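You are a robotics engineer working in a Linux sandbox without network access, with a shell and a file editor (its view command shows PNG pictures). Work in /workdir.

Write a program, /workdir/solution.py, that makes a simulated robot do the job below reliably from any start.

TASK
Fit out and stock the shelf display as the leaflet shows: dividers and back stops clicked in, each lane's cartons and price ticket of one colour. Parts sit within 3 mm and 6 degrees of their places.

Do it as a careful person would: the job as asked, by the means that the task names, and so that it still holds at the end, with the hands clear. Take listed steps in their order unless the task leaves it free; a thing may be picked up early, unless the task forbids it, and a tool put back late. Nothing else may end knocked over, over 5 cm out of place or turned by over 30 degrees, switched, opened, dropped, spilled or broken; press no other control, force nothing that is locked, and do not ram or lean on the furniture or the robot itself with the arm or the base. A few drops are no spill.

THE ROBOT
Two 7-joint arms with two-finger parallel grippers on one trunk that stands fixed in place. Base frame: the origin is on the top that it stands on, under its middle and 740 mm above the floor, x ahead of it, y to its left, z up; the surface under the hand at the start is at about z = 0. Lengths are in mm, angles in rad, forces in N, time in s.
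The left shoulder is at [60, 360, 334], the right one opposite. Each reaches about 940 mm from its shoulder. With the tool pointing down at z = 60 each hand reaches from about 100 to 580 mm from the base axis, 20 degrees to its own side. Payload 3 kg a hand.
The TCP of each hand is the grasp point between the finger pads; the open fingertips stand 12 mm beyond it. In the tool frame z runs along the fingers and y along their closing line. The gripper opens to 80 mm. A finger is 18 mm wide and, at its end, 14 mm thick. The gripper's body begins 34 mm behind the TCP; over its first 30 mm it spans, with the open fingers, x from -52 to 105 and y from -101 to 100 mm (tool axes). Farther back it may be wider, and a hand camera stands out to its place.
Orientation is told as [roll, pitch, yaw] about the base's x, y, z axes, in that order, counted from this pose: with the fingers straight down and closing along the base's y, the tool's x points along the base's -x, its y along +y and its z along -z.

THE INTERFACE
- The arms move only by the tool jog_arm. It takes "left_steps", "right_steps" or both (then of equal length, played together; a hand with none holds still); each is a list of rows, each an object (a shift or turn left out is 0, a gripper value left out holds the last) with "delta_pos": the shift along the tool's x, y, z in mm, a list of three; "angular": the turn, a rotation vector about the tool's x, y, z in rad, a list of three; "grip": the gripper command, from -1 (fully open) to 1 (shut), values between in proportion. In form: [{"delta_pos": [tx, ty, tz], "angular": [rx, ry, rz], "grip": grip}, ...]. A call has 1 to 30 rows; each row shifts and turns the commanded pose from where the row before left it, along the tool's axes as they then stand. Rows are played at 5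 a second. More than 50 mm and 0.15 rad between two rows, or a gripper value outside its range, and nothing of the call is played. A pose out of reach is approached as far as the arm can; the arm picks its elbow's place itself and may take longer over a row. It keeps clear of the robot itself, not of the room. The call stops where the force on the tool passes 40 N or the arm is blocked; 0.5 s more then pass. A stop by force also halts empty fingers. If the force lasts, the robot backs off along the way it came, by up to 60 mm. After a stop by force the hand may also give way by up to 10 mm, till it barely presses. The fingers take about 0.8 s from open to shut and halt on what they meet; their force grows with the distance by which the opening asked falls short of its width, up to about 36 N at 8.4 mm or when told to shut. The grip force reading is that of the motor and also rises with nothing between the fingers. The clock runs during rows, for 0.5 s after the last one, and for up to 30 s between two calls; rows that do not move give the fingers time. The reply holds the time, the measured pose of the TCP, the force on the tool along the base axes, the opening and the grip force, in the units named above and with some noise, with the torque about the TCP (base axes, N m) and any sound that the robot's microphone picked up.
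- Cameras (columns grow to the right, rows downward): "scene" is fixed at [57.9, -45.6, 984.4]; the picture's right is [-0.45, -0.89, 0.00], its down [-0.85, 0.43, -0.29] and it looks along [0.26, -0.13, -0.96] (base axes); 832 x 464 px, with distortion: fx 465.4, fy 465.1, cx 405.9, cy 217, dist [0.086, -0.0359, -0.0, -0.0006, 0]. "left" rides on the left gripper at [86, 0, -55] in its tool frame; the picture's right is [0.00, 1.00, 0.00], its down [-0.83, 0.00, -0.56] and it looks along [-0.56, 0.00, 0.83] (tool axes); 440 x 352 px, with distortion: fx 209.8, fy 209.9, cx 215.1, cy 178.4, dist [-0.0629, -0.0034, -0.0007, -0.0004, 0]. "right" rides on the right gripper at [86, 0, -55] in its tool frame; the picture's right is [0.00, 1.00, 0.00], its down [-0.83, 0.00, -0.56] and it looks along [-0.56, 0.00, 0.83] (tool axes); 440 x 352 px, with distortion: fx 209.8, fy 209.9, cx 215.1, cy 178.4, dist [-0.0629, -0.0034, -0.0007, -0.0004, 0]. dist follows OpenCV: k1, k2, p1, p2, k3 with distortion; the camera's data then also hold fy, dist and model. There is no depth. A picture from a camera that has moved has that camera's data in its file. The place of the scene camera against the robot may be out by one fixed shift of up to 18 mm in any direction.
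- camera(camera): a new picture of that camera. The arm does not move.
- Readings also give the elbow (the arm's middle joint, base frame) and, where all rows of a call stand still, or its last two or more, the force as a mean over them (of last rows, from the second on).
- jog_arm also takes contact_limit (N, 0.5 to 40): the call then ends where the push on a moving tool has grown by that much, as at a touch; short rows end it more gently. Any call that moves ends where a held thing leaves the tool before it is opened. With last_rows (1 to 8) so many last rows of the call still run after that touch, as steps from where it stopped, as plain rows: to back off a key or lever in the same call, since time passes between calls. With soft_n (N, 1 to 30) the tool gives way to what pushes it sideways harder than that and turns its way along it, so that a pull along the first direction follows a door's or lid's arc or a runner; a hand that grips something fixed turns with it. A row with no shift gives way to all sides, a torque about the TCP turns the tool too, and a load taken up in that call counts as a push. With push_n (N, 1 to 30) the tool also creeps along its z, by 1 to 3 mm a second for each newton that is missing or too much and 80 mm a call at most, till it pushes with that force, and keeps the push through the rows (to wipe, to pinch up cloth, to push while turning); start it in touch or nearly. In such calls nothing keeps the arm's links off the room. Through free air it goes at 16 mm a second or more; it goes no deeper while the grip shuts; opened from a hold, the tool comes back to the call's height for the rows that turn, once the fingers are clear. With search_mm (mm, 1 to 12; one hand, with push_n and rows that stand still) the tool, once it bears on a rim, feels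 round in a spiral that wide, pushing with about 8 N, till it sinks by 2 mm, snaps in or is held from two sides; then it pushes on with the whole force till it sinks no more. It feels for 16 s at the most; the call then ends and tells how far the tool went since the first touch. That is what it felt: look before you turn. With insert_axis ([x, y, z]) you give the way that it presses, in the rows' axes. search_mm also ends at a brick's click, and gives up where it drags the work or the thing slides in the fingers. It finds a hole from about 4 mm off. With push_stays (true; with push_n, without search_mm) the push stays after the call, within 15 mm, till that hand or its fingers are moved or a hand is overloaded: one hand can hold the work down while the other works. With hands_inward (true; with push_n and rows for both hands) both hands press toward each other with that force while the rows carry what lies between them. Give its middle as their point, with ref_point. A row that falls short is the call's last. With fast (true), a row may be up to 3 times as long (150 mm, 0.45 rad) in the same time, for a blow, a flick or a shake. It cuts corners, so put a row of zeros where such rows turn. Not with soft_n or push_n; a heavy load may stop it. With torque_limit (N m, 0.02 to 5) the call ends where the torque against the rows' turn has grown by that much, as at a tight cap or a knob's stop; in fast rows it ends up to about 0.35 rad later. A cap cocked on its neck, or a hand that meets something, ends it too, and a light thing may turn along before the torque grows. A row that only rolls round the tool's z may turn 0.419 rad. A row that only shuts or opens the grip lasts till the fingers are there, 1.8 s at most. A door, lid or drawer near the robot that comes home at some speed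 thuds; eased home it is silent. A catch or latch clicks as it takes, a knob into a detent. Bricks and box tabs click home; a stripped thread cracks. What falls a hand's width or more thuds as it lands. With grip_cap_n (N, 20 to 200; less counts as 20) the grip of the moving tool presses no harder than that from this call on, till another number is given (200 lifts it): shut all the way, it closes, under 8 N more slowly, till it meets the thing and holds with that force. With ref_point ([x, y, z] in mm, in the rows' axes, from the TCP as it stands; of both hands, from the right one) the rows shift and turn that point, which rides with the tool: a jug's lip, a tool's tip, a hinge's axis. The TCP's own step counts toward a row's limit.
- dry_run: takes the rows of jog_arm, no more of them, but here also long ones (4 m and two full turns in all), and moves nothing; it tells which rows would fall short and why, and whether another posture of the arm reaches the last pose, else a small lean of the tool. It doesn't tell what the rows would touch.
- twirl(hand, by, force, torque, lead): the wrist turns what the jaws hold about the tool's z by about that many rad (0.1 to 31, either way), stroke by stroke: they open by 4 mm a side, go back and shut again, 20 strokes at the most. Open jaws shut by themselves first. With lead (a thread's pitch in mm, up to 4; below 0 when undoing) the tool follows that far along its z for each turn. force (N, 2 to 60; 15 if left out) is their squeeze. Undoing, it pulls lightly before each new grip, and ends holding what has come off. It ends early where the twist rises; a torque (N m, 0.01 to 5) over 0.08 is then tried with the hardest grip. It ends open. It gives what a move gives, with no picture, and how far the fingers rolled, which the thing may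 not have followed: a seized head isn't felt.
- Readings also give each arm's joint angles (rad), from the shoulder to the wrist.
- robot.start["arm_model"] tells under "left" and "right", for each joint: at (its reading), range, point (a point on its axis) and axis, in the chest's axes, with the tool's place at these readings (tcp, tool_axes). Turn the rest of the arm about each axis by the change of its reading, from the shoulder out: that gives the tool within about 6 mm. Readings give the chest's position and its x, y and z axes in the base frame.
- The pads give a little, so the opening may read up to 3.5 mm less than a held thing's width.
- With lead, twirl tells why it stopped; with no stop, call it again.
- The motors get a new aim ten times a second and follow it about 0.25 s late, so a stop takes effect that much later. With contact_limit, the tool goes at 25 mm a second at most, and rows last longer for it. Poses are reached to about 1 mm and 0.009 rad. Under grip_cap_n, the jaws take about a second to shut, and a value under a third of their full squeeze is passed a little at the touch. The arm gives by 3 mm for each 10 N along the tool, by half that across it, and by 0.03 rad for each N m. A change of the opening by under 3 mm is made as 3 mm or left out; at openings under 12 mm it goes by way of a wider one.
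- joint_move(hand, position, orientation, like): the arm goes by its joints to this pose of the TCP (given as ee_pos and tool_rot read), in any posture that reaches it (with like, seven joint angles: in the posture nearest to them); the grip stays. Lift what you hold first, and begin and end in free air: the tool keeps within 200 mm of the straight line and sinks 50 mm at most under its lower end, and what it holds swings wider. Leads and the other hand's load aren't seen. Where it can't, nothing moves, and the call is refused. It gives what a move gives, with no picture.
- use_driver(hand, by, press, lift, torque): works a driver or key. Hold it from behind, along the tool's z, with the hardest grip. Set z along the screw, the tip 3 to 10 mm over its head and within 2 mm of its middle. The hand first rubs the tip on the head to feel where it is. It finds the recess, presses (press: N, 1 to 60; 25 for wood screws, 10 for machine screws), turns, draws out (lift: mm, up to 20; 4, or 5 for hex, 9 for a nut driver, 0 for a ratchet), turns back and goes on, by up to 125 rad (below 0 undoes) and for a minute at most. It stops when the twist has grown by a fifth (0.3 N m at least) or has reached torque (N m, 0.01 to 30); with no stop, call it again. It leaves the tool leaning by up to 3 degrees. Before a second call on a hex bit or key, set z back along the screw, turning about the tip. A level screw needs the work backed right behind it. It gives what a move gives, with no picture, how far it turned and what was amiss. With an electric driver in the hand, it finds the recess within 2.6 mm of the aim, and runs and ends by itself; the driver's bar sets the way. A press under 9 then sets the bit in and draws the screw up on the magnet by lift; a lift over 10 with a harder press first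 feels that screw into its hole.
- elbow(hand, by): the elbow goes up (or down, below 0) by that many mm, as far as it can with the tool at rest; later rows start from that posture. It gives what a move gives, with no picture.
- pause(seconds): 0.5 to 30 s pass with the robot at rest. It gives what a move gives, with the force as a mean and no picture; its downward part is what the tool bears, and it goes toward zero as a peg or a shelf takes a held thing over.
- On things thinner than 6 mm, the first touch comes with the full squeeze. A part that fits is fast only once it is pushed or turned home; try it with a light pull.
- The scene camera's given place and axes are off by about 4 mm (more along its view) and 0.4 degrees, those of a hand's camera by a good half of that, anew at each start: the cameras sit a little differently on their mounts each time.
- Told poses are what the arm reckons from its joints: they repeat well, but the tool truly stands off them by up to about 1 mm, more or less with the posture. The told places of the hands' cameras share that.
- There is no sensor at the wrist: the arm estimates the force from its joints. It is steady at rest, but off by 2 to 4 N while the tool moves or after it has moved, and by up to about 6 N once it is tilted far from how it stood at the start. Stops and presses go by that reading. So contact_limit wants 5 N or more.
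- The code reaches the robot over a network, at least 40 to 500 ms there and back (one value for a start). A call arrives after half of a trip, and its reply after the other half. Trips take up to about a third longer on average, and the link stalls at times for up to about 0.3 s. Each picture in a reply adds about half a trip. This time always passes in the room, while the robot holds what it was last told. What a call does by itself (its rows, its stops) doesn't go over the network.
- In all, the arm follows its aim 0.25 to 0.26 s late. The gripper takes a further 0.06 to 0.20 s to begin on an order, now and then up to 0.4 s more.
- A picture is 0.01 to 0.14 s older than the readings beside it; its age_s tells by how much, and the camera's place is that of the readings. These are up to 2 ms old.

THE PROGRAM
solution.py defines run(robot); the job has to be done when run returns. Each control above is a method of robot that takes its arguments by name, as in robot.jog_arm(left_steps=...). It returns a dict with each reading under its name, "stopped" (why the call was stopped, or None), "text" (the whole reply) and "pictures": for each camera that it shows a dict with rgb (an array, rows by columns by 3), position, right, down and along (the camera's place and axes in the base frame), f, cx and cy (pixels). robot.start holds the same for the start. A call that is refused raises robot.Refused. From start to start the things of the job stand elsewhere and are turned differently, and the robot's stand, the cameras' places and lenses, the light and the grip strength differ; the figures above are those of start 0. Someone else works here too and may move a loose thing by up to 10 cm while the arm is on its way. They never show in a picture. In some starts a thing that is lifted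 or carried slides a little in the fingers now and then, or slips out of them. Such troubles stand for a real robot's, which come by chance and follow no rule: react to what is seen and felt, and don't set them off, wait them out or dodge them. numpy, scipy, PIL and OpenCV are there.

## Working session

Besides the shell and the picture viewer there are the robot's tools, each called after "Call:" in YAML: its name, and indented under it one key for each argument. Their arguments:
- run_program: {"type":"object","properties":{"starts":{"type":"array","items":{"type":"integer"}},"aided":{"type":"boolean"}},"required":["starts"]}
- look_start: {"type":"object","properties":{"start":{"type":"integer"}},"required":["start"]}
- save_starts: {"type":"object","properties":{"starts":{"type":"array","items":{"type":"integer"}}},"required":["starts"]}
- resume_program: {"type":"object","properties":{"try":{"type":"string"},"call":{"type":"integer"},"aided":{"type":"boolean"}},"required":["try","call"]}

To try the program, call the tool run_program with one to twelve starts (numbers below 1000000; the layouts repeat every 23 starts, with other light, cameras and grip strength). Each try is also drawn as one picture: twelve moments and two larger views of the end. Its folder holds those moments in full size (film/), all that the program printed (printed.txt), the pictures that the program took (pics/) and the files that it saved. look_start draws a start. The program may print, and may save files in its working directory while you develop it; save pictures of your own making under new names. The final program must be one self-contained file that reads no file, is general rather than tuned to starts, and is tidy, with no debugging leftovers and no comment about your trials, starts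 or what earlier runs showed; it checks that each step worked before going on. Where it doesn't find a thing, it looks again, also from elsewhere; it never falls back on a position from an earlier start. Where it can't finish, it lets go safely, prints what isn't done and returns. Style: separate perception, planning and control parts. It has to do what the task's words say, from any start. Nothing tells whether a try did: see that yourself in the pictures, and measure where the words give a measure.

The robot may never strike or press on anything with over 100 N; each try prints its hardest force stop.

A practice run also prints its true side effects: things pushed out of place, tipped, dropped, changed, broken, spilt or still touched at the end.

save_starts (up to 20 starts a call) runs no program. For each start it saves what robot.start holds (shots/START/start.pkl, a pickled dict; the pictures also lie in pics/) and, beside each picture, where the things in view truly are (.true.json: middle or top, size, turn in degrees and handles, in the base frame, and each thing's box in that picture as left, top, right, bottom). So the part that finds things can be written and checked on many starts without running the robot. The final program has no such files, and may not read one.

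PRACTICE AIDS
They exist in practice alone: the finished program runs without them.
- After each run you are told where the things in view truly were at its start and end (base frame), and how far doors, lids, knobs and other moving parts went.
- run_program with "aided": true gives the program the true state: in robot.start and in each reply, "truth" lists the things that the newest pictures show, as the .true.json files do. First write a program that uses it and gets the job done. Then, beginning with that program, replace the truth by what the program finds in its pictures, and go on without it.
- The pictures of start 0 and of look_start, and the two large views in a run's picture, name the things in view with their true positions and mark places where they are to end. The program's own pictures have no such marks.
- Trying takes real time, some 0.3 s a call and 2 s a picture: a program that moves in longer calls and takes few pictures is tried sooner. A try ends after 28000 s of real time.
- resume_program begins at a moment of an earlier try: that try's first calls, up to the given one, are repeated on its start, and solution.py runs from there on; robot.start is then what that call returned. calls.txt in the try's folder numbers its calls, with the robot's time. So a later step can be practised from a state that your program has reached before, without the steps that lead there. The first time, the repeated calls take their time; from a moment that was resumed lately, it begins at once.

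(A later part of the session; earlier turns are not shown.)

View /workdir/runs/039_start41/film.png

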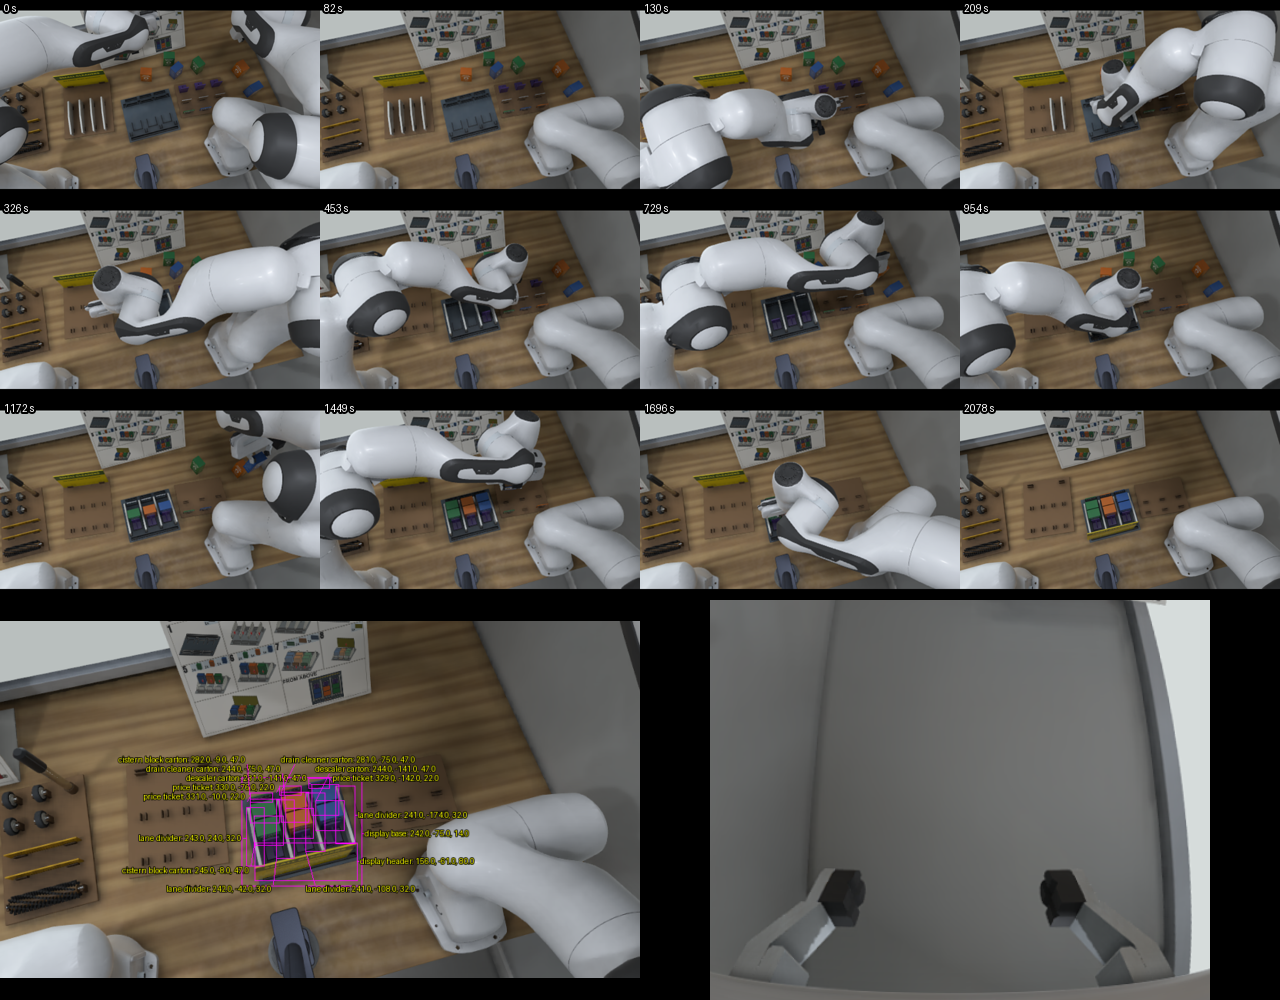

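```bash
cd /workdir; cat src/d_models.py; tail -n 12 runs/039_start41/trace.txt | cut -c1-200
```

```text
# =============================================================================
# THE KIT: shapes of its parts, each upright on its origin with its front toward -y
# =============================================================================

PLATE = 7.0  # thickness of the base's plate
BOARD = 8.0  # thickness of the boards that the parts come on
CLIP_HEIGHT = 8.0
PITCH = 66.0
LANES = PITCH * np.array([-1, 0, 1])
DIVIDER_PLACES = PITCH * np.array([-1.5, -0.5, 0.5, 1.5])
HEADER_ROW, STOP_ROW, CARTON_ROWS, FENCE_ROW, TICKET_ROW = 86.0, 34.0, (-2.5, -39.5), -64.0, -88.0
LANE_COLOURS = ("blue", "orange", "green")
HALF_TURN = pose(turn=rot_z(np.pi))
BLEED = 0.3  # how far a bright background eats into a block's outline


def base_model():
    """The base's edges and boxes: a plate with walled sockets, which narrow from their mouths to the parts' size."""
    lines, spans = [], [(-113, 113, -98, 98, 0, PLATE)]
    floor, mouth, outer = 0.45, 1.5, 3.5

    def wall(a, b, outward, height, corners=(0, 0), free=True):
        a, b, outward = np.array([*a, PLATE]), np.array([*b, PLATE]), np.array([*outward, 0.0])
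        for facing, low, high in ((-outward, floor, mouth), (outward, outer, outer))[:1 + free]:
            for shift, cue in ((low * outward, "dark"), (high * outward + height * Z, "light")):
                lines.append(Edges.line(a + shift, b + shift, facing, -Z, cue))
        along = outer * unit(b - a)
        spans.append(np.column_stack([a - corners[0] * along + mouth * outward,
                                      b + corners[1] * along + outer * outward + height * Z]).ravel())

    def slot(x, y, kind, free_ends=True):
        length, width = kind.size[:2] / 2
        for side in (-1, 1):
            wall((x - length, y + side * width), (x + length, y + side * width), (0, side), kind.rim)
            wall((x + side * length, y - width), (x + side * length, y + width), (side, 0), kind.rim, (1, 1), free_ends)

    def seat(x, closed, open_end, kind, free_sides=True):
        width, back = kind.size[0] / 2, np.sign(closed - open_end)
        wall((x - width, closed), (x + width, closed), (0, back), kind.rim)
        for side in (-1, 1):
            inner = x + side * width
            wall((inner, closed), (inner, open_end), (side, 0), kind.rim, (1, 0), free_sides or abs(inner) > 100)

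    for x in DIVIDER_PLACES:
        seat(x, 70, 58, DIVIDER)
        seat(x, -70, -58, DIVIDER, False)
    for x in LANES:
        seat(x, STOP_ROW + 17, STOP_ROW - 17, STOP)
        slot(x, FENCE_ROW, FENCE, False)
        slot(x, TICKET_ROW, TICKET)
    slot(0, HEADER_ROW, HEADER)
    for side in (-1, 1):
        lines.append(Edges.line((-113, side * 98, PLATE - 0.5), (113, side * 98, PLATE - 0.5), Z, side * Y, "grey", 4))
        lines.append(Edges.line((side * 113, -98, PLATE - 0.5), (side * 113, 98, PLATE - 0.5), Z, side * X, "grey", 4))
    return Edges.joined(lines), Boxes.spanning(*spans)


def pad_edges(opening):
    """The outline of the dark finger pads, in the tool's frame."""
    lines = []
    for side in (-1, 1):
        corners = [(x, 0.3 + side * (opening / 2 + y), z) for x, y, z in
                   ((-9.0, 2, -5.4), (-9.0, 8.36, -5.4), (8.6, 9.44, -4.5), (8.6, 9.27, 9.5), (8.6, 1.5, 9.5))]
        faces = ((-Z, -X), (-Z, side * Y), (X, side * Y), (X, Z))
        lines += [Edges.line(a, b, *pair, "dark", step=1.5) for a, b, pair in zip(corners, corners[1:], faces)]
    return Edges.joined(lines)


def leaflet_model():
    """The outline of the leaning A3 sheet and of its view from above, and the room that its stand takes."""
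    lines = []
    for (left, right, low, high), cue in (((-210, 210, 0, 297), "grey"), (LEAFLET_PLAN, "dark")):
        corners = [(left, high, 0), (left, low, 0), (right, low, 0), (right, high, 0)]
        for a, b, side in zip(corners, corners[1:], (-X, -Y, X)):
            lines.append(Edges.line(a, b, Z, side, cue, crease=True, step=6))
    boxes = Boxes.spanning((-212, 212, 0, 300, -12, 2)).at(LEAFLET_SHEET)
    boxes += Boxes.spanning(*[(-212, 212, 10 + 0.577 * high, 215, 0, high) for high in (70, 140, 210)])
    return Edges.joined(lines).at(LEAFLET_SHEET), boxes


class Kind:
    """A kind of part. `outline` gives its edges for a colour, and `sides` the turns that lay it on its other faces.

    `heading` gives the heights between which it bears more print than near its foot, and a size that no print passes."""

    def __init__(self, name, size, rim, colours, boxes=None, outline=None, sides=(), heading=None, clicks=False):
        self.name, self.size, self.rim, self.colours, self.clicks = name, np.array(size, float), rim, colours, clicks
        self.middle, self.heading = self.size[2] / 2 * Z, heading
        self.upside_down = pose(2 * self.middle, rot_y(np.pi))
        self.boxes = boxes or Boxes(self.middle, self.size / 2)
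        self.edges = {colour: outline(colour) if outline else block_outline(size, colour) for colour in colours}
        self.skin = self.boxes.skin(4.0 if max(size) < 100 else 8.0)
        self.likenesses = [np.eye(4)] if boxes else [np.eye(4), HALF_TURN]
        self.rests = [np.eye(4)]
        for turn in sides:
            lying = pose(-turn @ self.middle, turn)
            self.rests.append(shifted(lying, -self.boxes.at(lying).corners()[..., 2].min() * Z))

    def rest_of(self, where):
        """The rest that is most like a pose, but for a turn about the vertical and for the part's symmetries."""
        rests = [rest @ like for rest in self.rests for like in self.likenesses]
        return max(rests, key=lambda rest: rest[2, :3] @ where[2, :3])


def block_outline(size, colour):
    x, y, z = np.array(size) / (2, 2, 1) - BLEED * np.array([1, size[1] > 10, 1])
    low = BLEED * (size[1] < 10)
    return Edges.prism([(-y, low), (y, low), (y, z), (-y, z)], x, colour, 2.5 if x < 50 else 5)


def stop_outline(colour):
    return (Edges.prism([(-17, 0), (17, 0), (17, 6), (-13, 6), (-13, 58), (-17, 58)], 18, colour, 2.0)
            + Edges.prism([(-13, 6), (13, 6), (-13, 37.5)], 1.7, colour, 3.0))


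def fence_outline(colour):
    """Only a fence's top is sure to look bright; its ends count for more, as they alone may show from above."""
    block = block_outline((44, 3, 38), colour)
    half, _, top = block.point.max(0)
    ends = [Edges.line((x, -1.5, top), (x, 1.5, top), Z, x * X, colour, 0.5, True, 0.6) for x in (-half, half)]
    block.cue[block.point[:, 2] < top - 0.1] = CUE["shaded"]
    return Edges.joined([block, *ends])


def ticket_outline(colour):
    """A ticket's outline, and that of the white panel on each of its faces."""
    corners, lines = [(-21.1, 8.4), (21.1, 8.4), (21.1, 27.3), (-21.1, 27.3), (-21.1, 8.4)], []
    for side, (a, b, outward) in itertools.product((-1, 1), zip(corners, corners[1:], (-Z, X, Z, -X))):
        ends = [(x, 1.5 * side, z) for x, z in (a, b)]
        lines.append(Edges.line(*ends, side * Y, 0.01 * outward - side * Y, "light", 2.0, inset=2.0))
    return Edges.joined([block_outline((48, 3, 30), colour), *lines])


QUARTER = np.pi / 2
DIVIDER = Kind("divider", (7, 140, 50), 10, ("white",),
               Boxes.spanning((-3.5, 3.5, 0, 70, 0, 50), (-3.5, 3.5, -70, 0, 0, 27))
               + Boxes.spanning((-3.5, 3.5, 0, 73.7, -22, 0)).at(pose((0, -70, 27), rot_x(np.arctan2(23, 70)))),
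               lambda colour: Edges.prism([(-70, 0), (70, 0), (70, 50), (0, 50), (-70, 27)], 3.5, colour, 3),
               (rot_y(QUARTER), rot_y(-QUARTER)), clicks=True)
STOP = Kind("back stop", (36, 34, 58), 6, ("purple",),
            Boxes.spanning((-18, 18, -17, -13, 0, 58), (-18, 18, -13, 17, 0, 6), (-2, 2, -13, 4, 6, 17),
                           (-2, 2, -13, -6, 17, 29)),
            stop_outline, (rot_x(QUARTER), rot_y(QUARTER), rot_y(-QUARTER), rot_x(-np.pi + np.arctan2(52, 30))),
            clicks=True)
FENCE = Kind("fence", (44, 3, 38), 10, ("white",), outline=fence_outline, sides=(rot_x(QUARTER),))
CARTON = Kind("carton", (50, 34, 80), 0, LANE_COLOURS, sides=(rot_x(QUARTER), rot_y(QUARTER)), heading=(55, 73, 23))
TICKET = Kind("ticket", (48, 3, 30), 7, LANE_COLOURS, outline=ticket_outline, sides=(rot_x(QUARTER), rot_x(-QUARTER)))
HEADER = Kind("header", (200, 4, 125), 21, ("yellow",), sides=(rot_x(QUARTER),))


@dataclass(eq=False)
class Board:
    """A flat thing that parts stand on; its plate is the first of its boxes.

    `stands` are the kinds and poses of the parts that come in its clips, and `handles` those of pairs of walls by which
    it can be gripped. It may be slid by `leeway` mm from where it stood."""
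    name: str
    boxes: Boxes
    stands: list
    handles: list = ()
    leeway: float = 0.0

    def __post_init__(self):
        self.plate, self.height = self.boxes[:1], 2 * self.boxes.half[0, 2]


def holder_boxes(plate, clips):
    return Boxes.spanning((*plate, 0, BOARD), *[(*clip, BOARD, BOARD + CLIP_HEIGHT) for clip in clips])


def wall_pairs(name, size, spots, floor, yaw=0.0):
    kind = Kind(name, size, 0, ("dark",))
    return [(kind, flat_pose(x, y, yaw, floor)) for x, y in spots]


BASE_EDGES, BASE_BOXES = base_model()
BASE_BULK = Boxes.spanning((-113, 113, -98, 98, 0, PLATE + 10), (-105, 105, 80, 92, 0, PLATE + 21))
BASE = Board("base", BASE_BOXES, [],
             wall_pairs("header's slot", (18, 11, 21), [(x, HEADER_ROW) for x in LANES], PLATE)
             + wall_pairs("stop's seat", (18, 43, 6), [(x, STOP_ROW - 7) for x in LANES], PLATE, QUARTER)
             + wall_pairs("front slots", (18, 34, 7), [(x, (FENCE_ROW + TICKET_ROW) / 2) for x in LANES], PLATE), 85.0)
RACK_COLUMNS, TRAY_COLUMNS = (-69, -23, 23, 69), (-75, 0, 75)
RACK = Board("rack", holder_boxes((-103, 103, -80, 166), [(x - 10, x + 10, 149, 161) for x in (-74, 74)]
                                  + [(x - 7, x + 7, y - 8, y + 8) for x in RACK_COLUMNS for y in (-52, 52)]),
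             [(DIVIDER, pose((x, 0, BOARD))) for x in RACK_COLUMNS] + [(HEADER, pose((0, 155, BOARD)))])
TRAY_CLIPS = [(x, y) for y in (0, -48) for x in TRAY_COLUMNS]
TRAY = Board("tray", holder_boxes((-113, 113, -70, 93), [(x - 13, x + 13, y - 5, y + 5) for x, y in TRAY_CLIPS]),
             [(TICKET if y else FENCE, pose((x, y, BOARD))) for x, y in TRAY_CLIPS],
             wall_pairs("tray's clip", (26, 10, CLIP_HEIGHT), TRAY_CLIPS, BOARD), 42.0)
TRAY_STOPS = [pose((x, 66, BOARD)) for x in TRAY_COLUMNS]
LEAFLET_SHEET = pose(turn=rot_x(np.pi / 3))
LEAFLET_PLAN = (61.5, 140.5, 13, 81.5)
LEAFLET_EDGES, LEAFLET_BOXES = leaflet_model()
LEAFLET_TILES = Boxes.spanning(*[(x, x + 54, y, y + 62, -6, 0) for x in range(-216, 216, 54)
                                 for y in range(-8, 300, 62)]).at(LEAFLET_SHEET)


@dataclass(eq=False)
class Seat:
    """A part's place in the base's frame; `lane` counts from the left, for parts that go by colour."""
    kind: Kind
    pose: np.ndarray
    lane: int = None

    def colour(self, lanes):
        return self.kind.colours[0] if self.lane is None else lanes[self.lane]


def lane_seats(kind, y):
    return [Seat(kind, pose((LANES[lane], y, PLATE)), lane if len(kind.colours) > 1 else None) for lane in (0, 2, 1)]


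# The leaflet's steps. Within a step the middle lane comes last, so that the fingers have neighbours only there.
STEPS = [[Seat(DIVIDER, pose((x, 0, PLATE))) for x in DIVIDER_PLACES],
         lane_seats(STOP, STOP_ROW), lane_seats(FENCE, FENCE_ROW), *[lane_seats(CARTON, y) for y in CARTON_ROWS],
         lane_seats(TICKET, TICKET_ROW), [Seat(HEADER, pose((0, HEADER_ROW, PLATE)))]]
SEATS = [seat for step in STEPS for seat in step]
 871 2028.1    ins [-0.5 -0.   9.8] [-1.4 -1.9  4.9] {'push_n': 8}  
 872 2029.2    ins [ 0.2 -0.3  9.7] [-2.  -1.4  4. ]   
 873 2032.1    ins [ 0.3 -0.4  9.7] [-2.3 -3.8 10.3] {'push_n': 10}  
 874 2033.3    ins [ 0.3 -0.5  9.7] [-2.3 -3.8 10.3]   
 878 2037.8   review header* [155.2 -73.2] [-0.   0.4  0.   0.   0.   0.1] m0.82 n71 t0.8 v1 | true [ 1.2 12.2 10.5] dyaw 0 tilt 6/0
 880 2043.8 LOOK AGAIN [241. -74.   0.] []
 887 2058.7   UPDATE 3 [241. -74.   0.]
 887 2058.7   base [ 0.2  0.  -0.   0.   0.   0. ] m0.61 n3210
 887 2058.7   rack [0. 0. 0. 0. 0. 0.] m0.61 n3210
 887 2058.7   tray [0. 0. 0. 0. 0. 0.] m0.61 n3210
 887 2058.7   review back stop* [ 206.7 -139.4] [-0.1 -0.9  0.   0.   0.  -0.7] m0.47 n268 t0.9 v3 
 887 2058.7   review header* [155.2 -73. ] [14.9 -2.7  1.1  0.  -1.9 -1. ] m0.42 n438 t0.9 v3 | true [-1.9 -0.7  9.5] dyaw 1 tilt 6/2
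```

```bash
cd /workdir; cat src/e_zwatch.py src/i_arms.py
```

```text
# =============================================================================
# PERCEPTION: keeping up with what moves
# =============================================================================

FOUND = 0.3  # the least score of a part that is found anew
NEIGHBOURHOOD = 150.0
STRAYING = {FENCE: 1.8, TICKET: 2.0, CARTON: 2.3, HEADER: 4.2}  # a leaning part seems shifted as far as its top is
FREE_STANDING = [(STOP, "purple")] + [(CARTON, colour) for colour in LANE_COLOURS]


@dataclass
class Sighting(Fit):
    """A part's fit, how well the colours bear it out (0 for white parts), and a score from all the evidence."""
    tint: float
    score: float

    def is_above(self, match):
        return self.seen >= ENOUGH_EDGES and self.match >= match

    def is_below(self, match):
        return self.seen >= ENOUGH_EDGES and self.match < match

    def is_gone(self):
        return self.is_below(0.25) and self.tint <= 0


class Watch:
    """Keeps what is known of the workplace in step with new pictures."""

    def __init__(self, place):
        self.place = place

    def locate(self, part, views, doubt, free=False, turned=np.eye(4)):
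        """Fits a part near its known pose; only a `free` fit changes its height and its tilt."""
        kind, where, others = part.kind, part.pose @ turned, self.place.things([part])
        doubts = (doubt, doubt, 2 * doubt / kind.size[:2].max(), min(doubt, 4.0), *[min(doubt / 35, 0.12)] * 2)
        count = 6 if free else 3
        for _ in range(4 if free else 1):
            found = fit(part.edges, kind.boxes, where, views, doubts[:count], ALL_MOVES[:count], others)
            where, is_steady = found.pose, not differ(kind, where, found.pose, 1.0, 0.03)
            if is_steady:
                break
        where = right_way_up(views, part, where, others)
        tint = 0.0 if part.colour == "white" else agreement(views, kind, part.colour, where, others)
        trust = 0.64 if part.colour == "white" else ramp(tint, 0, 0.5)
        return Sighting(where, found.match, found.seen, tint, trust * found.match * found.seen / (found.seen + 60))

    def review(self, part, views, doubt=1.5):
        """A sighting of a part as it is thought to rest, unless it is seen much better in some other way."""
        kind, near = part.kind, self.locate(part, views, doubt)
        ends = [np.eye(4)] + [kind.upside_down] * (kind is TICKET and not is_upright(part.pose))
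        leans = (0.0, -0.22, 0.22) if kind in (FENCE, TICKET) else (0.0,)
        far = [self.locate(part, views, 2.5 if lean else 7.0, True, end @ pose(turn=rot_x(lean)))
               for end in ends for lean in leans]
        lead = 0.0 if differ(kind, part.pose, self.place.settled(kind, part.pose), 3.0, 0.25) else 0.15
        far = [one for one in far if one.beats(near, lead) and self.place.could_rest(part, one.pose)]
        return max(far, key=lambda one: one.match, default=near)

    def locate_board(self, board, views, doubt):
        """A board's pose as these pictures give it, its height included; None if they show that it is not there."""
        place, where, fixed = self.place, self.place.boards[board], self.place.fixtures(board)
        if board is not BASE and not fixed:
            return where
        model, others = place.model(board), place.things([board] + fixed)
        near, far = (fit(*model, where, views, (by, by, by / 120, 0.8), LEVEL_MOVES, others) for by in (1.5, doubt))
        found = far if far.match > 1.15 * near.match else near
        if found.seen < 2 * ENOUGH_EDGES:
            return where
        if found.match < 0.3:
            return None
        place.move(board, found.pose)
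        return found.pose

    def _find_board(self, board, views):
        """Looks all over for a board that someone has moved; a holder is known by the coloured parts in its clips."""
        place, before = self.place, self.place.boards[board]
        if board is BASE:
            return find_base(views)
        guesses = [where @ like @ inverse(part.pose) @ before for part in place.fixtures(board) if part.colour != "white"
                   for _, where in find_loose(views, part.kind, part.colour, part.kind.rests[:1], place.holder_height, Boxes())
                   for like in part.kind.likenesses]
        return find_holder(place.model(board), [guess for guess in guesses
                                                if np.all(np.array(apart(before, guess)) < (150, 1.5))], views)

    def locate_held(self, part, held, view, lead):
        """A part's pose in the tool's frame. It counts as having slid down if that matches better by `lead`."""
        (x, y, z), tcp, where = view.tool[:3, :3].T, view.tool[:3, 3], view.tool @ held
        others = self.place.things()

        def fitted(guess, direction, *doubts):
            moves = np.array([[*direction, 0, 0, 0], [0, 0, 0, *y], [*np.cross(y, direction), 0, 0, 0], [*y, 0, 0, 0],
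                              [0, 0, 0, *x], [0, 0, 0, *z]])
            return fit(part.edges, part.kind.boxes, guess, [view], (*doubts, 0.8, 0.012, 0.012), moves, others, tcp)

        across, down = unit(np.cross(y, apply(where, part.kind.middle) - view.eye)), unit(y * y[2] - Z)
        still = fitted(where, across, 1.5, 0.02, 0.9)
        if still.seen < ENOUGH_EDGES:
            return held
        slid = [fitted(shifted(where, by * down), down, 4.0, 0.15, 0.9) for by in (3, 10, 17)]
        slid.append(fitted(where, across, 3.0, 0.25, 1.5))
        slid = [one for one in slid if one.match > still.match + lead and one.beats(still, 0.0)
                and part.kind.boxes.at(one.pose).distance(apply(view.tool, PAD_POINTS)).min() < 0]
        return inverse(view.tool) @ max(slid, key=lambda one: one.match, default=still).pose

    def locate_offered(self, part, where, view, giving):
        """The pose of a part that the other hand holds out."""
        return fit(part.edges, part.kind.boxes, where, [view], (3, 3, 0.03, 3, 0.03, 0.03), ALL_MOVES, giving).pose

    def surprises(self, view, point):
        """Spots near a point where a picture misses a free-standing part, or shows one where none is known."""
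        place = self.place
        spots = [part.middle() for part in place.parts if (part.kind, part.colour) in FREE_STANDING and not part.seat
                 and is_near(part.middle(), point) and self.locate(part, [view], 4.0).is_gone()]
        known = Boxes.joined(part.boxes() for part in place.parts).grown(6.0)
        rest = view.without(known)
        known += (LEAFLET_BOXES.at(place.leaflet) + BASE_BULK.at(place.base) + FOOT_ROOM).grown(15.0)
        for _, colour in FREE_STANDING:
            patches = cv2.morphologyEx((rest.votes(colour) > 0.8).astype(np.uint8), cv2.MORPH_OPEN, np.ones((7, 7)))
            _, _, stats, centres = cv2.connectedComponentsWithStats(patches)
            for area, centre in zip(stats[1:, cv2.CC_STAT_AREA], centres[1:]):
                spot = view.at_height(centre, 30.0)
                size = area * (np.linalg.norm(spot - view.eye) / view.focal[0]) ** 2
                if (size > 700 and is_near(spot, point) and place.is_open_ground(spot)
                        and not known.blocks(view.eye, spot[None])[0]):
                    spots.append(spot)
        return spots

    def update(self, views, point):
        """Goes by pictures from several sides of a point: finds the boards and the parts there anew."""
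        place = self.place
        for board, before in list(place.boards.items()):
            if self.locate_board(board, views, 8.0) is None and (where := self._find_board(board, views)) is not None:
                place.move(board, where)
                place.homes[board] = place.boards[board] @ inverse(before) @ place.homes[board]
        sightings = {part: self.review(part, views, 6.0 if part.is_loose() else 1.5)
                     for part in place.parts if is_near(part.middle(), point, 90.0)}
        for part, found in sightings.items():
            if found.is_above(0.45):
                self._accept(part, found.pose, not is_near(part.middle(), point) or found.seen < 2 * ENOUGH_EDGES)
        doubtful = {part: found for part, found in sightings.items() if found.is_gone() or found.is_below(due_match(part))}
        unseen = [part for part in place.parts if (part.kind, part.colour) in FREE_STANDING and not part.seat
                  and not (part in sightings and sightings[part].seen >= ENOUGH_EDGES)]
        for part in self._search(views, doubtful, unseen):
            if part in doubtful and doubtful[part].is_gone() and doubtful[part].is_below(0.15):
                place.lose(part)

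    def _accept(self, part, where, is_rough=False):
        """Notes a part where it is seen; one that needs no click and stands well within an open seat counts as seated."""
        place, kind = self.place, part.kind
        if part.seat and not has_strayed(kind, part.pose, where, is_rough):
            return
        settled = place.settled(kind, where)
        place.note(part, where if differ(kind, where, settled, 1.8, 0.06) else settled)
        for seat in [] if kind.clicks else place.open_seats(SEATS):
            home = place.base @ seat.pose
            if part in place.candidates(seat) and not differ(kind, home, where, 0.8 * STRAYING[kind], 0.06):
                place.note(part, home, seat)

    def _search(self, views, doubtful, unseen):
        """Looks for lost, doubtful and unseen parts wherever no other is known; returns those that were not found."""
        place, sought = self.place, self.place.lost + list(doubtful) + unseen
        for kind, colour in sorted({(part.kind, part.colour) for part in sought}, key=lambda one: (-one[0].size.sum(), one[1])):
            owners = [part for part in sought if (part.kind, part.colour) == (kind, colour)]
            may_have_fallen = any(part not in unseen for part in owners)
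            for score, where in Watch(place.without(doubtful))._strangers(views, kind, colour, may_have_fallen)[:len(owners)]:
                part = min(owners, key=lambda one: misplacement(kind, one.pose, where)[0] + 500 * (one in unseen))
                if score > max(1.3 * doubtful[part].score if part in doubtful else 0.0, FOUND + 0.1 * (part in unseen)):
                    owners.remove(part)
                    sought.remove(part)
                    self._accept(part, where)
        return sought

    def _strangers(self, views, kind, colour, may_have_fallen):
        """Scores and poses of the parts of a kind that the pictures show besides the known ones, the surest first."""
        place = self.place
        alike = Boxes.joined(part.boxes() for part in place.parts if part.colour == colour).grown(2.0)
        masked = [view.without(alike + LEAFLET_TILES.at(place.leaflet) if colour == "white" else alike) for view in views]
        flat = [where for _, where in find_loose(masked, kind, colour, kind.rests, place.floor_at, place.things())[:4]]
        found = [self.review(Part(kind, colour, where), views) for where in flat + place.sockets(kind) * may_have_fallen]
        for spot in likely_spots(masked, colour, place.is_open_ground(MAP_POINTS)) if may_have_fallen else ():
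            found += [self.review(Part(kind, colour, where), views) if kind is TICKET else
                      self.locate(Part(kind, colour, where), views, 4.0, free=True)
                      for where in tumbled_poses(masked, kind, colour, spot, place.solid())]
        stranger = Part(kind, colour, None)
        return separate([(one.score, one.pose) for one in found
                         if place.could_rest(stranger, one.pose) and place.is_open_ground(apply(one.pose, kind.middle))], kind)


def right_way_up(views, part, where, others):
    """A block's outline leaves open which end is its top: the upper one, unless its print tells otherwise."""
    kind = part.kind
    if len(kind.likenesses) == 1 or kind is TICKET:
        return where
    lead = print_lead(views, kind, part.colour, where, others) if kind.heading and abs(where[2, 2]) < 0.9 else where[2, 2]
    return where @ kind.upside_down if lead < -0.02 else where


def due_match(part):
    """How well a part should match to be trusted where it is; white parts and stops show poorly in their sockets."""
    if part.is_loose():
        return 0.45
    return 0.0 if part.colour == "white" or part.kind is STOP else 0.3 if part.seat else 0.45


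def is_near(spot, point, more=0.0):
    return np.linalg.norm((spot - point)[:2]) < NEIGHBOURHOOD + more


def has_strayed(kind, home, where, is_rough):
    """Whether a part that is seen at this pose has left its place, or leans in it."""
    return differ(kind, home, where, *((4.2, 0.14) if is_rough or kind.clicks else (STRAYING[kind], 0.09)))


def differ(kind, a, b, distance, angle):
    """Whether two poses of a part lie farther apart than this."""
    return bool(np.any(np.array(misplacement(kind, a, b)) > (distance, angle)))


# =============================================================================
# CONTROL: moving through free space and looking round
# =============================================================================

SURVEY_HEIGHT = 410.0
LONGEST_HOP = 520.0


class NoWay(Setback):
    pass


class Arms:
    """Moves one arm at a time round what is known of the workplace."""

    def __init__(self, rig, place):
        self.rig, self.place = rig, place
        self.hold = self.felt_at = None
        self.rng = np.random.default_rng(0)

    def load(self):
        """The boxes of the part that a hand holds."""
        return self.hold.boxes().at(self.rig.tool(self.hold.hand)) if self.hold else Boxes()

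    def is_gripping(self, hand, grasp):
        return max(grasp.width - 4.0, 1.0) < self.rig.opening(hand) < grasp.span + 2.5

    def take_hold(self, hold):
        self.hold, self.felt_at = hold, self.rig.tool(hold.hand) @ hold.pose

    def check_hold(self):
        """Notes where the held part has got to, or that it has slipped out."""
        hold = self.hold
        if hold and not self.is_gripping(hold.hand, hold.grasp):
            self.drop_hold("slipped out of the fingers")
        if hold:
            self.take_hold(hold)

    def drop_hold(self, why):
        """The held part counts as lost, halfway along its way since it was last felt."""
        hold, self.hold = self.hold, None
        hold.part.pose = between(self.felt_at, self.rig.tool(hold.hand) @ hold.pose, 0.5)
        self.place.lose(hold.part)
        raise Setback(f"the {hold.part.name} {why}", hold.part.middle())

    def look(self, hand):
        """A picture in which a held part is blanked out."""
        return self.rig.look(hand).without(self.load().grown(1.0))

    def space(self, hand, height=TALLEST_PART, other=None):
        """The room for an arm that is to stay above a height."""
        obstacles, load = self.place.room(height) + self.place.things(fine=False), None
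        if self.hold and self.hold.hand == hand:
            load = spheres_round(self.hold.boxes())
        elif other is None:
            obstacles += self.load()
        return Space(hand, obstacles, self.rig.joints(other_hand(hand)) if other is None else other, load)

    def go(self, hand, joints):
        """Goes to a posture, keeping above the parts as far as the way's two ends allow."""
        space, ends = self.space(hand), np.array([self.rig.joints(hand), joints])
        lowest = (sphere_places(hand, ends, space.load)[..., 2] - space.radius)[:, space.link >= 2].min()
        way = self.space(hand, np.clip(lowest - 15, 0, TALLEST_PART)).way(*ends, self.rng)
        if way is None:
            raise NoWay(f"the {hand} arm finds no free way")
        for goal in way:
            start = self.rig.joints(hand)
            count = int(np.ceil(np.linalg.norm((goal - start) * JOINT_SWEEP) / LONGEST_HOP))
            for k in range(count):
                self._hop(hand, start + (goal - start) * (k + 1) / count)
                self.check_hold()

    def _hop(self, hand, joints, halvings=2):
        """One move by the joints; if that is refused, shorter ones, and in the end rows of the tool."""
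        start = self.rig.joints(hand)
        if self.rig.hop(hand, joints):
            return
        if halvings:
            self._hop(hand, (start + joints) / 2, halvings - 1)
            self._hop(hand, joints, halvings - 1)
            return
        self.rig.jog(hand, *[tool_pose(hand, q) for q in np.linspace(start, joints, 5)[1:]], step=15)
        if np.linalg.norm((self.rig.joints(hand) - joints) * JOINT_SWEEP) > 150:
            raise NoWay(f"the {hand} arm does not reach a posture")

    def rise(self, hand, height):
        """Draws the hand straight up, as far as that is within easy reach."""
        tool, joints = self.rig.aim[hand], self.rig.joints(hand)
        for _ in range(int(np.ceil((height - tool[2, 3]) / 20))):
            joints, reached = follow(hand, joints, shifted(tool, 20 * Z))
            if not reached or limit_margin(joints) < 0.03:
                break
            tool = shifted(tool, 20 * Z)
        if tool is not self.rig.aim[hand]:
            self.rig.jog(hand, tool, step=20)

    def park(self, hand):
        if np.abs(self.rig.joints(hand) - PARKED).max() > 0.15:
            self.rise(hand, TALLEST_PART + 50)
            self.go(hand, PARKED)

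    def look_from(self, hands, cameras):
        """A picture from the first of the camera poses that one of the hands can take, or None."""
        spaces = [self.space(hand, other=PARKED) for hand in hands]
        for camera, space in itertools.product(cameras, spaces):
            hand = space.hand
            joints, cost = space.rated_postures([camera @ inverse(self.rig.mount[hand])], margin=15)
            if len(joints) and cost[0] < 4:
                with contextlib.suppress(NoWay):
                    self.park(other_hand(hand))
                    self.rise(hand, TALLEST_PART + 50)
                    effort = np.linalg.norm((joints - self.rig.joints(hand)) * JOINT_SWEEP, axis=1) / 1000
                    self.go(hand, joints[np.argmin(cost + effort)])
                    if self.rig.opening(hand) < 60 and not (self.hold and self.hold.hand == hand):
                        self.rig.set_fingers(hand, FULL_OPENING)
                    return self.look(hand)
        return None

    def look_round(self, point, distance, headings):
        """Pictures of a spot on the bench from several sides."""
        hands, point = nearest_hands(point[1]), np.array([*point[:2], 30.0])
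        views = [self.look_from(hands, cameras_round(point, distance, heading)) for heading in headings]
        return [view for view in views if view]

    def sweep(self, columns):
        """Pictures of the bench from high up: along each column from the near side and from the far side."""
        views = []
        for hand in HANDS:
            mine = [y for y in columns if nearest_hands(y)[0] == hand]
            for x, y, heading in [(250, y, 0.0) for y in mine] + [(540, y, np.pi) for y in mine[::-1]]:
                cameras = [camera_pose((x + shift, y, SURVEY_HEIGHT), heading + turn, 0.35)
                           for shift in (0, 50, -50) for turn in (0, 0.4, -0.4)]
                views.append(self.look_from([hand], cameras))
        return [view for view in views if view]


def nearest_hands(y):
    return HANDS if y > -60 else HANDS[::-1]
```

```bash
cd /workdir; dev/tx.sh 39 35 560 660 " base \| rack \| tray " | cut -c1-200; python3 dev/calls.py 39 35 572 592 | cut -c1-200
```

```text
 560 1039.3 held [-0.5 0.1 0.2 0.1 0.4 -0.1] [0.71, 0.44, 0.35, 0.72] | true [-0.8 -0.3 0.8] dyaw 0 tilt 1/1
 568 1050.7 ins [0.6 0.1 2.1] [1 2 -2.3] 
 569 1051.9 ins [0.6 0.4 0.] [-0.3 0.5 0.3] row 3 (right hand): touch 
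 574 1057.8 review orange carton* [407.1 -53.5] [0.4 0.3 0 0 0 -0.] m0.62 n74 t1.0 v1 | true [0.1 0.1 0.] dyaw 0 tilt 0/0
 576 1061.7 CARRY blue carton [149.7 -442.6 0 132.2 0.] -> [175 23 0 -137.8 0.] rest cost 7.5
 take right c2.7 w34 o68.3 tip[0 -0 50.] lean60 n3 h140 q[-0.3 -0.3 -0 2.7 0 1.7 0.]
 leave right c0.7 w34 o68.3 tip[0 -0 50.] lean60 n2 h140 q[0.5 0.6 0.9 1.9 -0.2 1.9 0.3]
 580 1072.3 locate5 blue carton [149.7 -442.6] [0.2 0.3 0 0 0 -1.5] m0.69 n150 t0.9 v1 | true [-0.3 -0.4 0.] dyaw 0 tilt 0/0
 580 1072.3 locate5 blue carton [149.7 -442.6] [0.2 0.3 0 0 0 -1.5] m0.69 n150 t0.9 v1 | true [-0.3 -0.4 0.] dyaw 0 tilt 0/0
 582 1079.1 locate3 blue carton [149.3 -442.6] [0.1 -0.5 0 0 0 0.5] m0.75 n66 t1.0 v1 | true [-0.5 -0.8 0.] dyaw -0 tilt 0/0
 582 1079.1 locate3 blue carton [149.3 -442.6] [-0 -0.3 0 0 0 0.3] m0.70 n216 t1.0 v2 | true [-0.5 -0.6 0.] dyaw 0 tilt 0/0
 588 1088.2 shut 29.5 0.3 [1.9 -1.8 -0.8] stopped in row 1 (right hand): the held thing left the tool; the commanded pose is now the measured one
 589 1090.0 SETBACK the fingers missed the blue carton
 591 1095.8 LOOK AGAIN [150 -442 40.] []
 603 1116.8 PRINT refused 603 joint_move it found no way there; nothing moved [-0 -0.9 -0 2 0 1.2 0.]
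 608 1124.1 UPDATE 3 [150 -442 40.]
 608 1124.1 review orange ticket [216.4 -377.5] [-0.1 0 0 0 0 -0.] m0.42 n306 t0.2 v3 | true [-0.4 0.3 0.] dyaw -0 tilt 0/0
 608 1124.1 review blue carton [149.5 -442.4] [3.5 7.5 0 0 0 -3.9] m0.37 n313 t0.4 v3 | true [-12.6 1.7 0.] dyaw 88 tilt 0/0
 608 1124.1 CHANGED orange ticket [217.3 -376.2 40.2 -88 158.4] | true [3.8 1.3 -3.3] dyaw -2 tilt 0/158
 608 1124.1 CHANGED blue carton [129.8 -443 0 35.3 0.] | true [-0.8 -0 0.] dyaw -0 tilt 0/0
 608 1124.1 SEARCH []
 615 1164.8 UPDATE 1 [130 -443 40.]
 615 1164.8 review blue ticket [216.5 -302.7] [0.1 -0.3 0 0 0 0.9] m0.81 n109 t0.5 v1 | true [-0.2 0.9 0.] dyaw -1 tilt 0/0
 615 1164.8 review green ticket [216.7 -228.1] [0.2 0.2 0 0 0 -0.2] m0.67 n71 t0.8 v1 | true [-0.9 1.3 0.] dyaw 0 tilt 0/0
 615 1164.8 review blue carton [129.8 -443.] [0.2 0.1 0 0 0 -0.3] m0.72 n163 t0.8 v1 | true [-0.9 -0.2 0.] dyaw 0 tilt 0/0
 615 1164.8 review orange ticket [216.9 -376.4] [-0.3 -0.2 0.1 -0.1 0.5 -1.4] m0.67 n84 t0.8 v1 | true [4.1 1.3 -3.1] dyaw -3 tilt 0/158
 615 1164.8 LOOK AGAIN [368 -46 0.] []
 624 1194.7 UPDATE 3 [368 -46 0.]
 624 1194.7 CARRY blue ticket [216.4 -302 8 -88.9 0.] -> [440.3 -128.7 7 -102.3 0.] seat cost 3.8
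 take left c1.7 w48 o58.0 tip[0 0 16.] lean4 n2 h140 q[0.5 1 1.2 1.6 -0.8 1.2 -1.3]
 leave left c1.2 w48 o62.0 tip[0 0 16.] lean4 n2 h140 q[0.7 0.4 0.2 1.9 -0 0.9 -2.4]
 629 1214.3 locate5 blue ticket [216.4 -302.] [0.3 0.2 0 0 0 -0.5] m0.81 n132 t0.4 v1 | true [-0.6 0.3 0.] dyaw -1 tilt 0/0
 629 1214.3 locate5 blue ticket [216.4 -302.] [0.3 0.2 0 0 0 -0.5] m0.81 n132 t0.4 v1 | true [-0.6 0.3 0.] dyaw -1 tilt 0/0
 631 1221.0 locate3 blue ticket [216.6 -302.3] [0.3 -0.7 0 0 0 -0.8] m0.86 n132 t1.0 v1 | true [0.1 0.6 0.] dyaw 0 tilt 0/0
 631 1221.0 locate3 blue ticket [216.6 -302.3] [0.3 -0.6 0 0 0 -0.8] m0.79 n264 t0.9 v2 | true [-0.1 0.5 0.] dyaw 0 tilt 0/0
 635 1226.4 shut 47.5 16.9 [1.4 2.2 1.3] 
 643 1237.9 held [-0.2 0.2 -0.5 -0.2 -0.2 0.] [0.75, 0.26, 0.29, 0.75] | true [0.6 0.6 0.2] dyaw 0 tilt 0/1
 646 1246.7 held [0.2 -0 -0.1 -0.1 0.2 0.1] [0.71, 0.4, 0.36, 0.72] | true [-0.1 0.4 0.1] dyaw 0 tilt 0/0
 649 1250.2 ins [-0.2 0.1 8.2] [0.5 1.1 0.] 
 650 1252.2 ins [0.1 0.2 0.3] [-0.5 3.2 1.1] row 7 (left hand): touch 
 654 1255.3 review blue ticket* [440.1 -128.9] [-0.2 0.4 0 0 0 0.3] m0.76 n120 t0.9 v1 | true [-0.6 -0.1 0.] dyaw -0 tilt 0/0
 656 1260.7 CARRY green ticket [217 -227.1 8 -89.7 0.] -> [468.2 0.1 7 -102.3 0.] seat cost 3.0
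 take left c1.3 w48 o62.0 tip[0 0 16.] lean8 n2 h140 q[0.9 0.4 0.4 1.9 0 0.9 1.3]
 leave left c0.7 w48 o62.0 tip[0 0 16.] lean8 n2 h140 q[0.5 0.2 0.2 2.1 0 0.9 0.5]
 660 1268.3 locate5 green ticket [217 -227.1] [0.2 -0.7 0 0 0 -0.3] m0.67 n86 t1.0 v1 | true [-0.2 0.3 0.] dyaw 0 tilt 0/0
 660 1268.3 locate5 green ticket [217 -227.1] [0.2 -0.7 0 0 0 -0.3] m0.67 n86 t1.0 v1 | true [-0.2 0.3 0.] dyaw 0 tilt 0/0
572 jog r [414.9 -54.8 127.1] [ 0. -0. -2.] 52.6   
573 jog r [415.9 -55.5 180.3] [ 0.  1. -1.] 52.6   
575 jog r [415.4 -55.5 205.1] [2. 1. 1.] 52.6   
576 jog r [415.5 -55.8 258.6] [ 2.  0. -1.] 52.6   
577 jog r [415.4 -55.8 258.2] [ 2.  0. -1.] 68.6   
578 joi r [ 368.6 -296.   215.6] [0. 1. 0.] 68.6   
579 joi r [ 217.6 -406.8  228.4] [ 1.  1. -0.] 68.6   
581 jog r [ 163.2 -443.9  100.7] [-0. -0. -2.] 68.6   
583 jog r [ 163.3 -442.7  101.9] [-0. -0. -1.] 68.6   
584 jog r [ 159.5 -445.8   91.6] [ 1.  1. -2.] 68.6   
585 jog r [ 159.3 -445.7   78.6] [0. 0. 0.] 68.6   
586 jog r [ 159.3 -445.8   68.1] [-0. -0.  2.] 68.6   
587 jog r [ 159.6 -445.6   55.4] [ 1. -2.  0.] 68.6   
588 jog r [ 159.8 -446.    56. ] [ 2. -2. -1.] 29.5  stopped in row 1 (right hand): the held thing left the tool; the commanded pose is now the measured one 
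589 jog r [ 159.9 -446.2   56. ] [ 0.  1. -0.] 68.2   
590 jog r [ 159.5 -446.    80.6] [ 1.  0. -1.] 68.2   
591 jog r [ 216.8 -406.1  227.6] [ 0. -2. -2.] 68.2   
592 joi r [ 410.9 -417.4  425.6] [-1.  2. -0.] 68.2   
```

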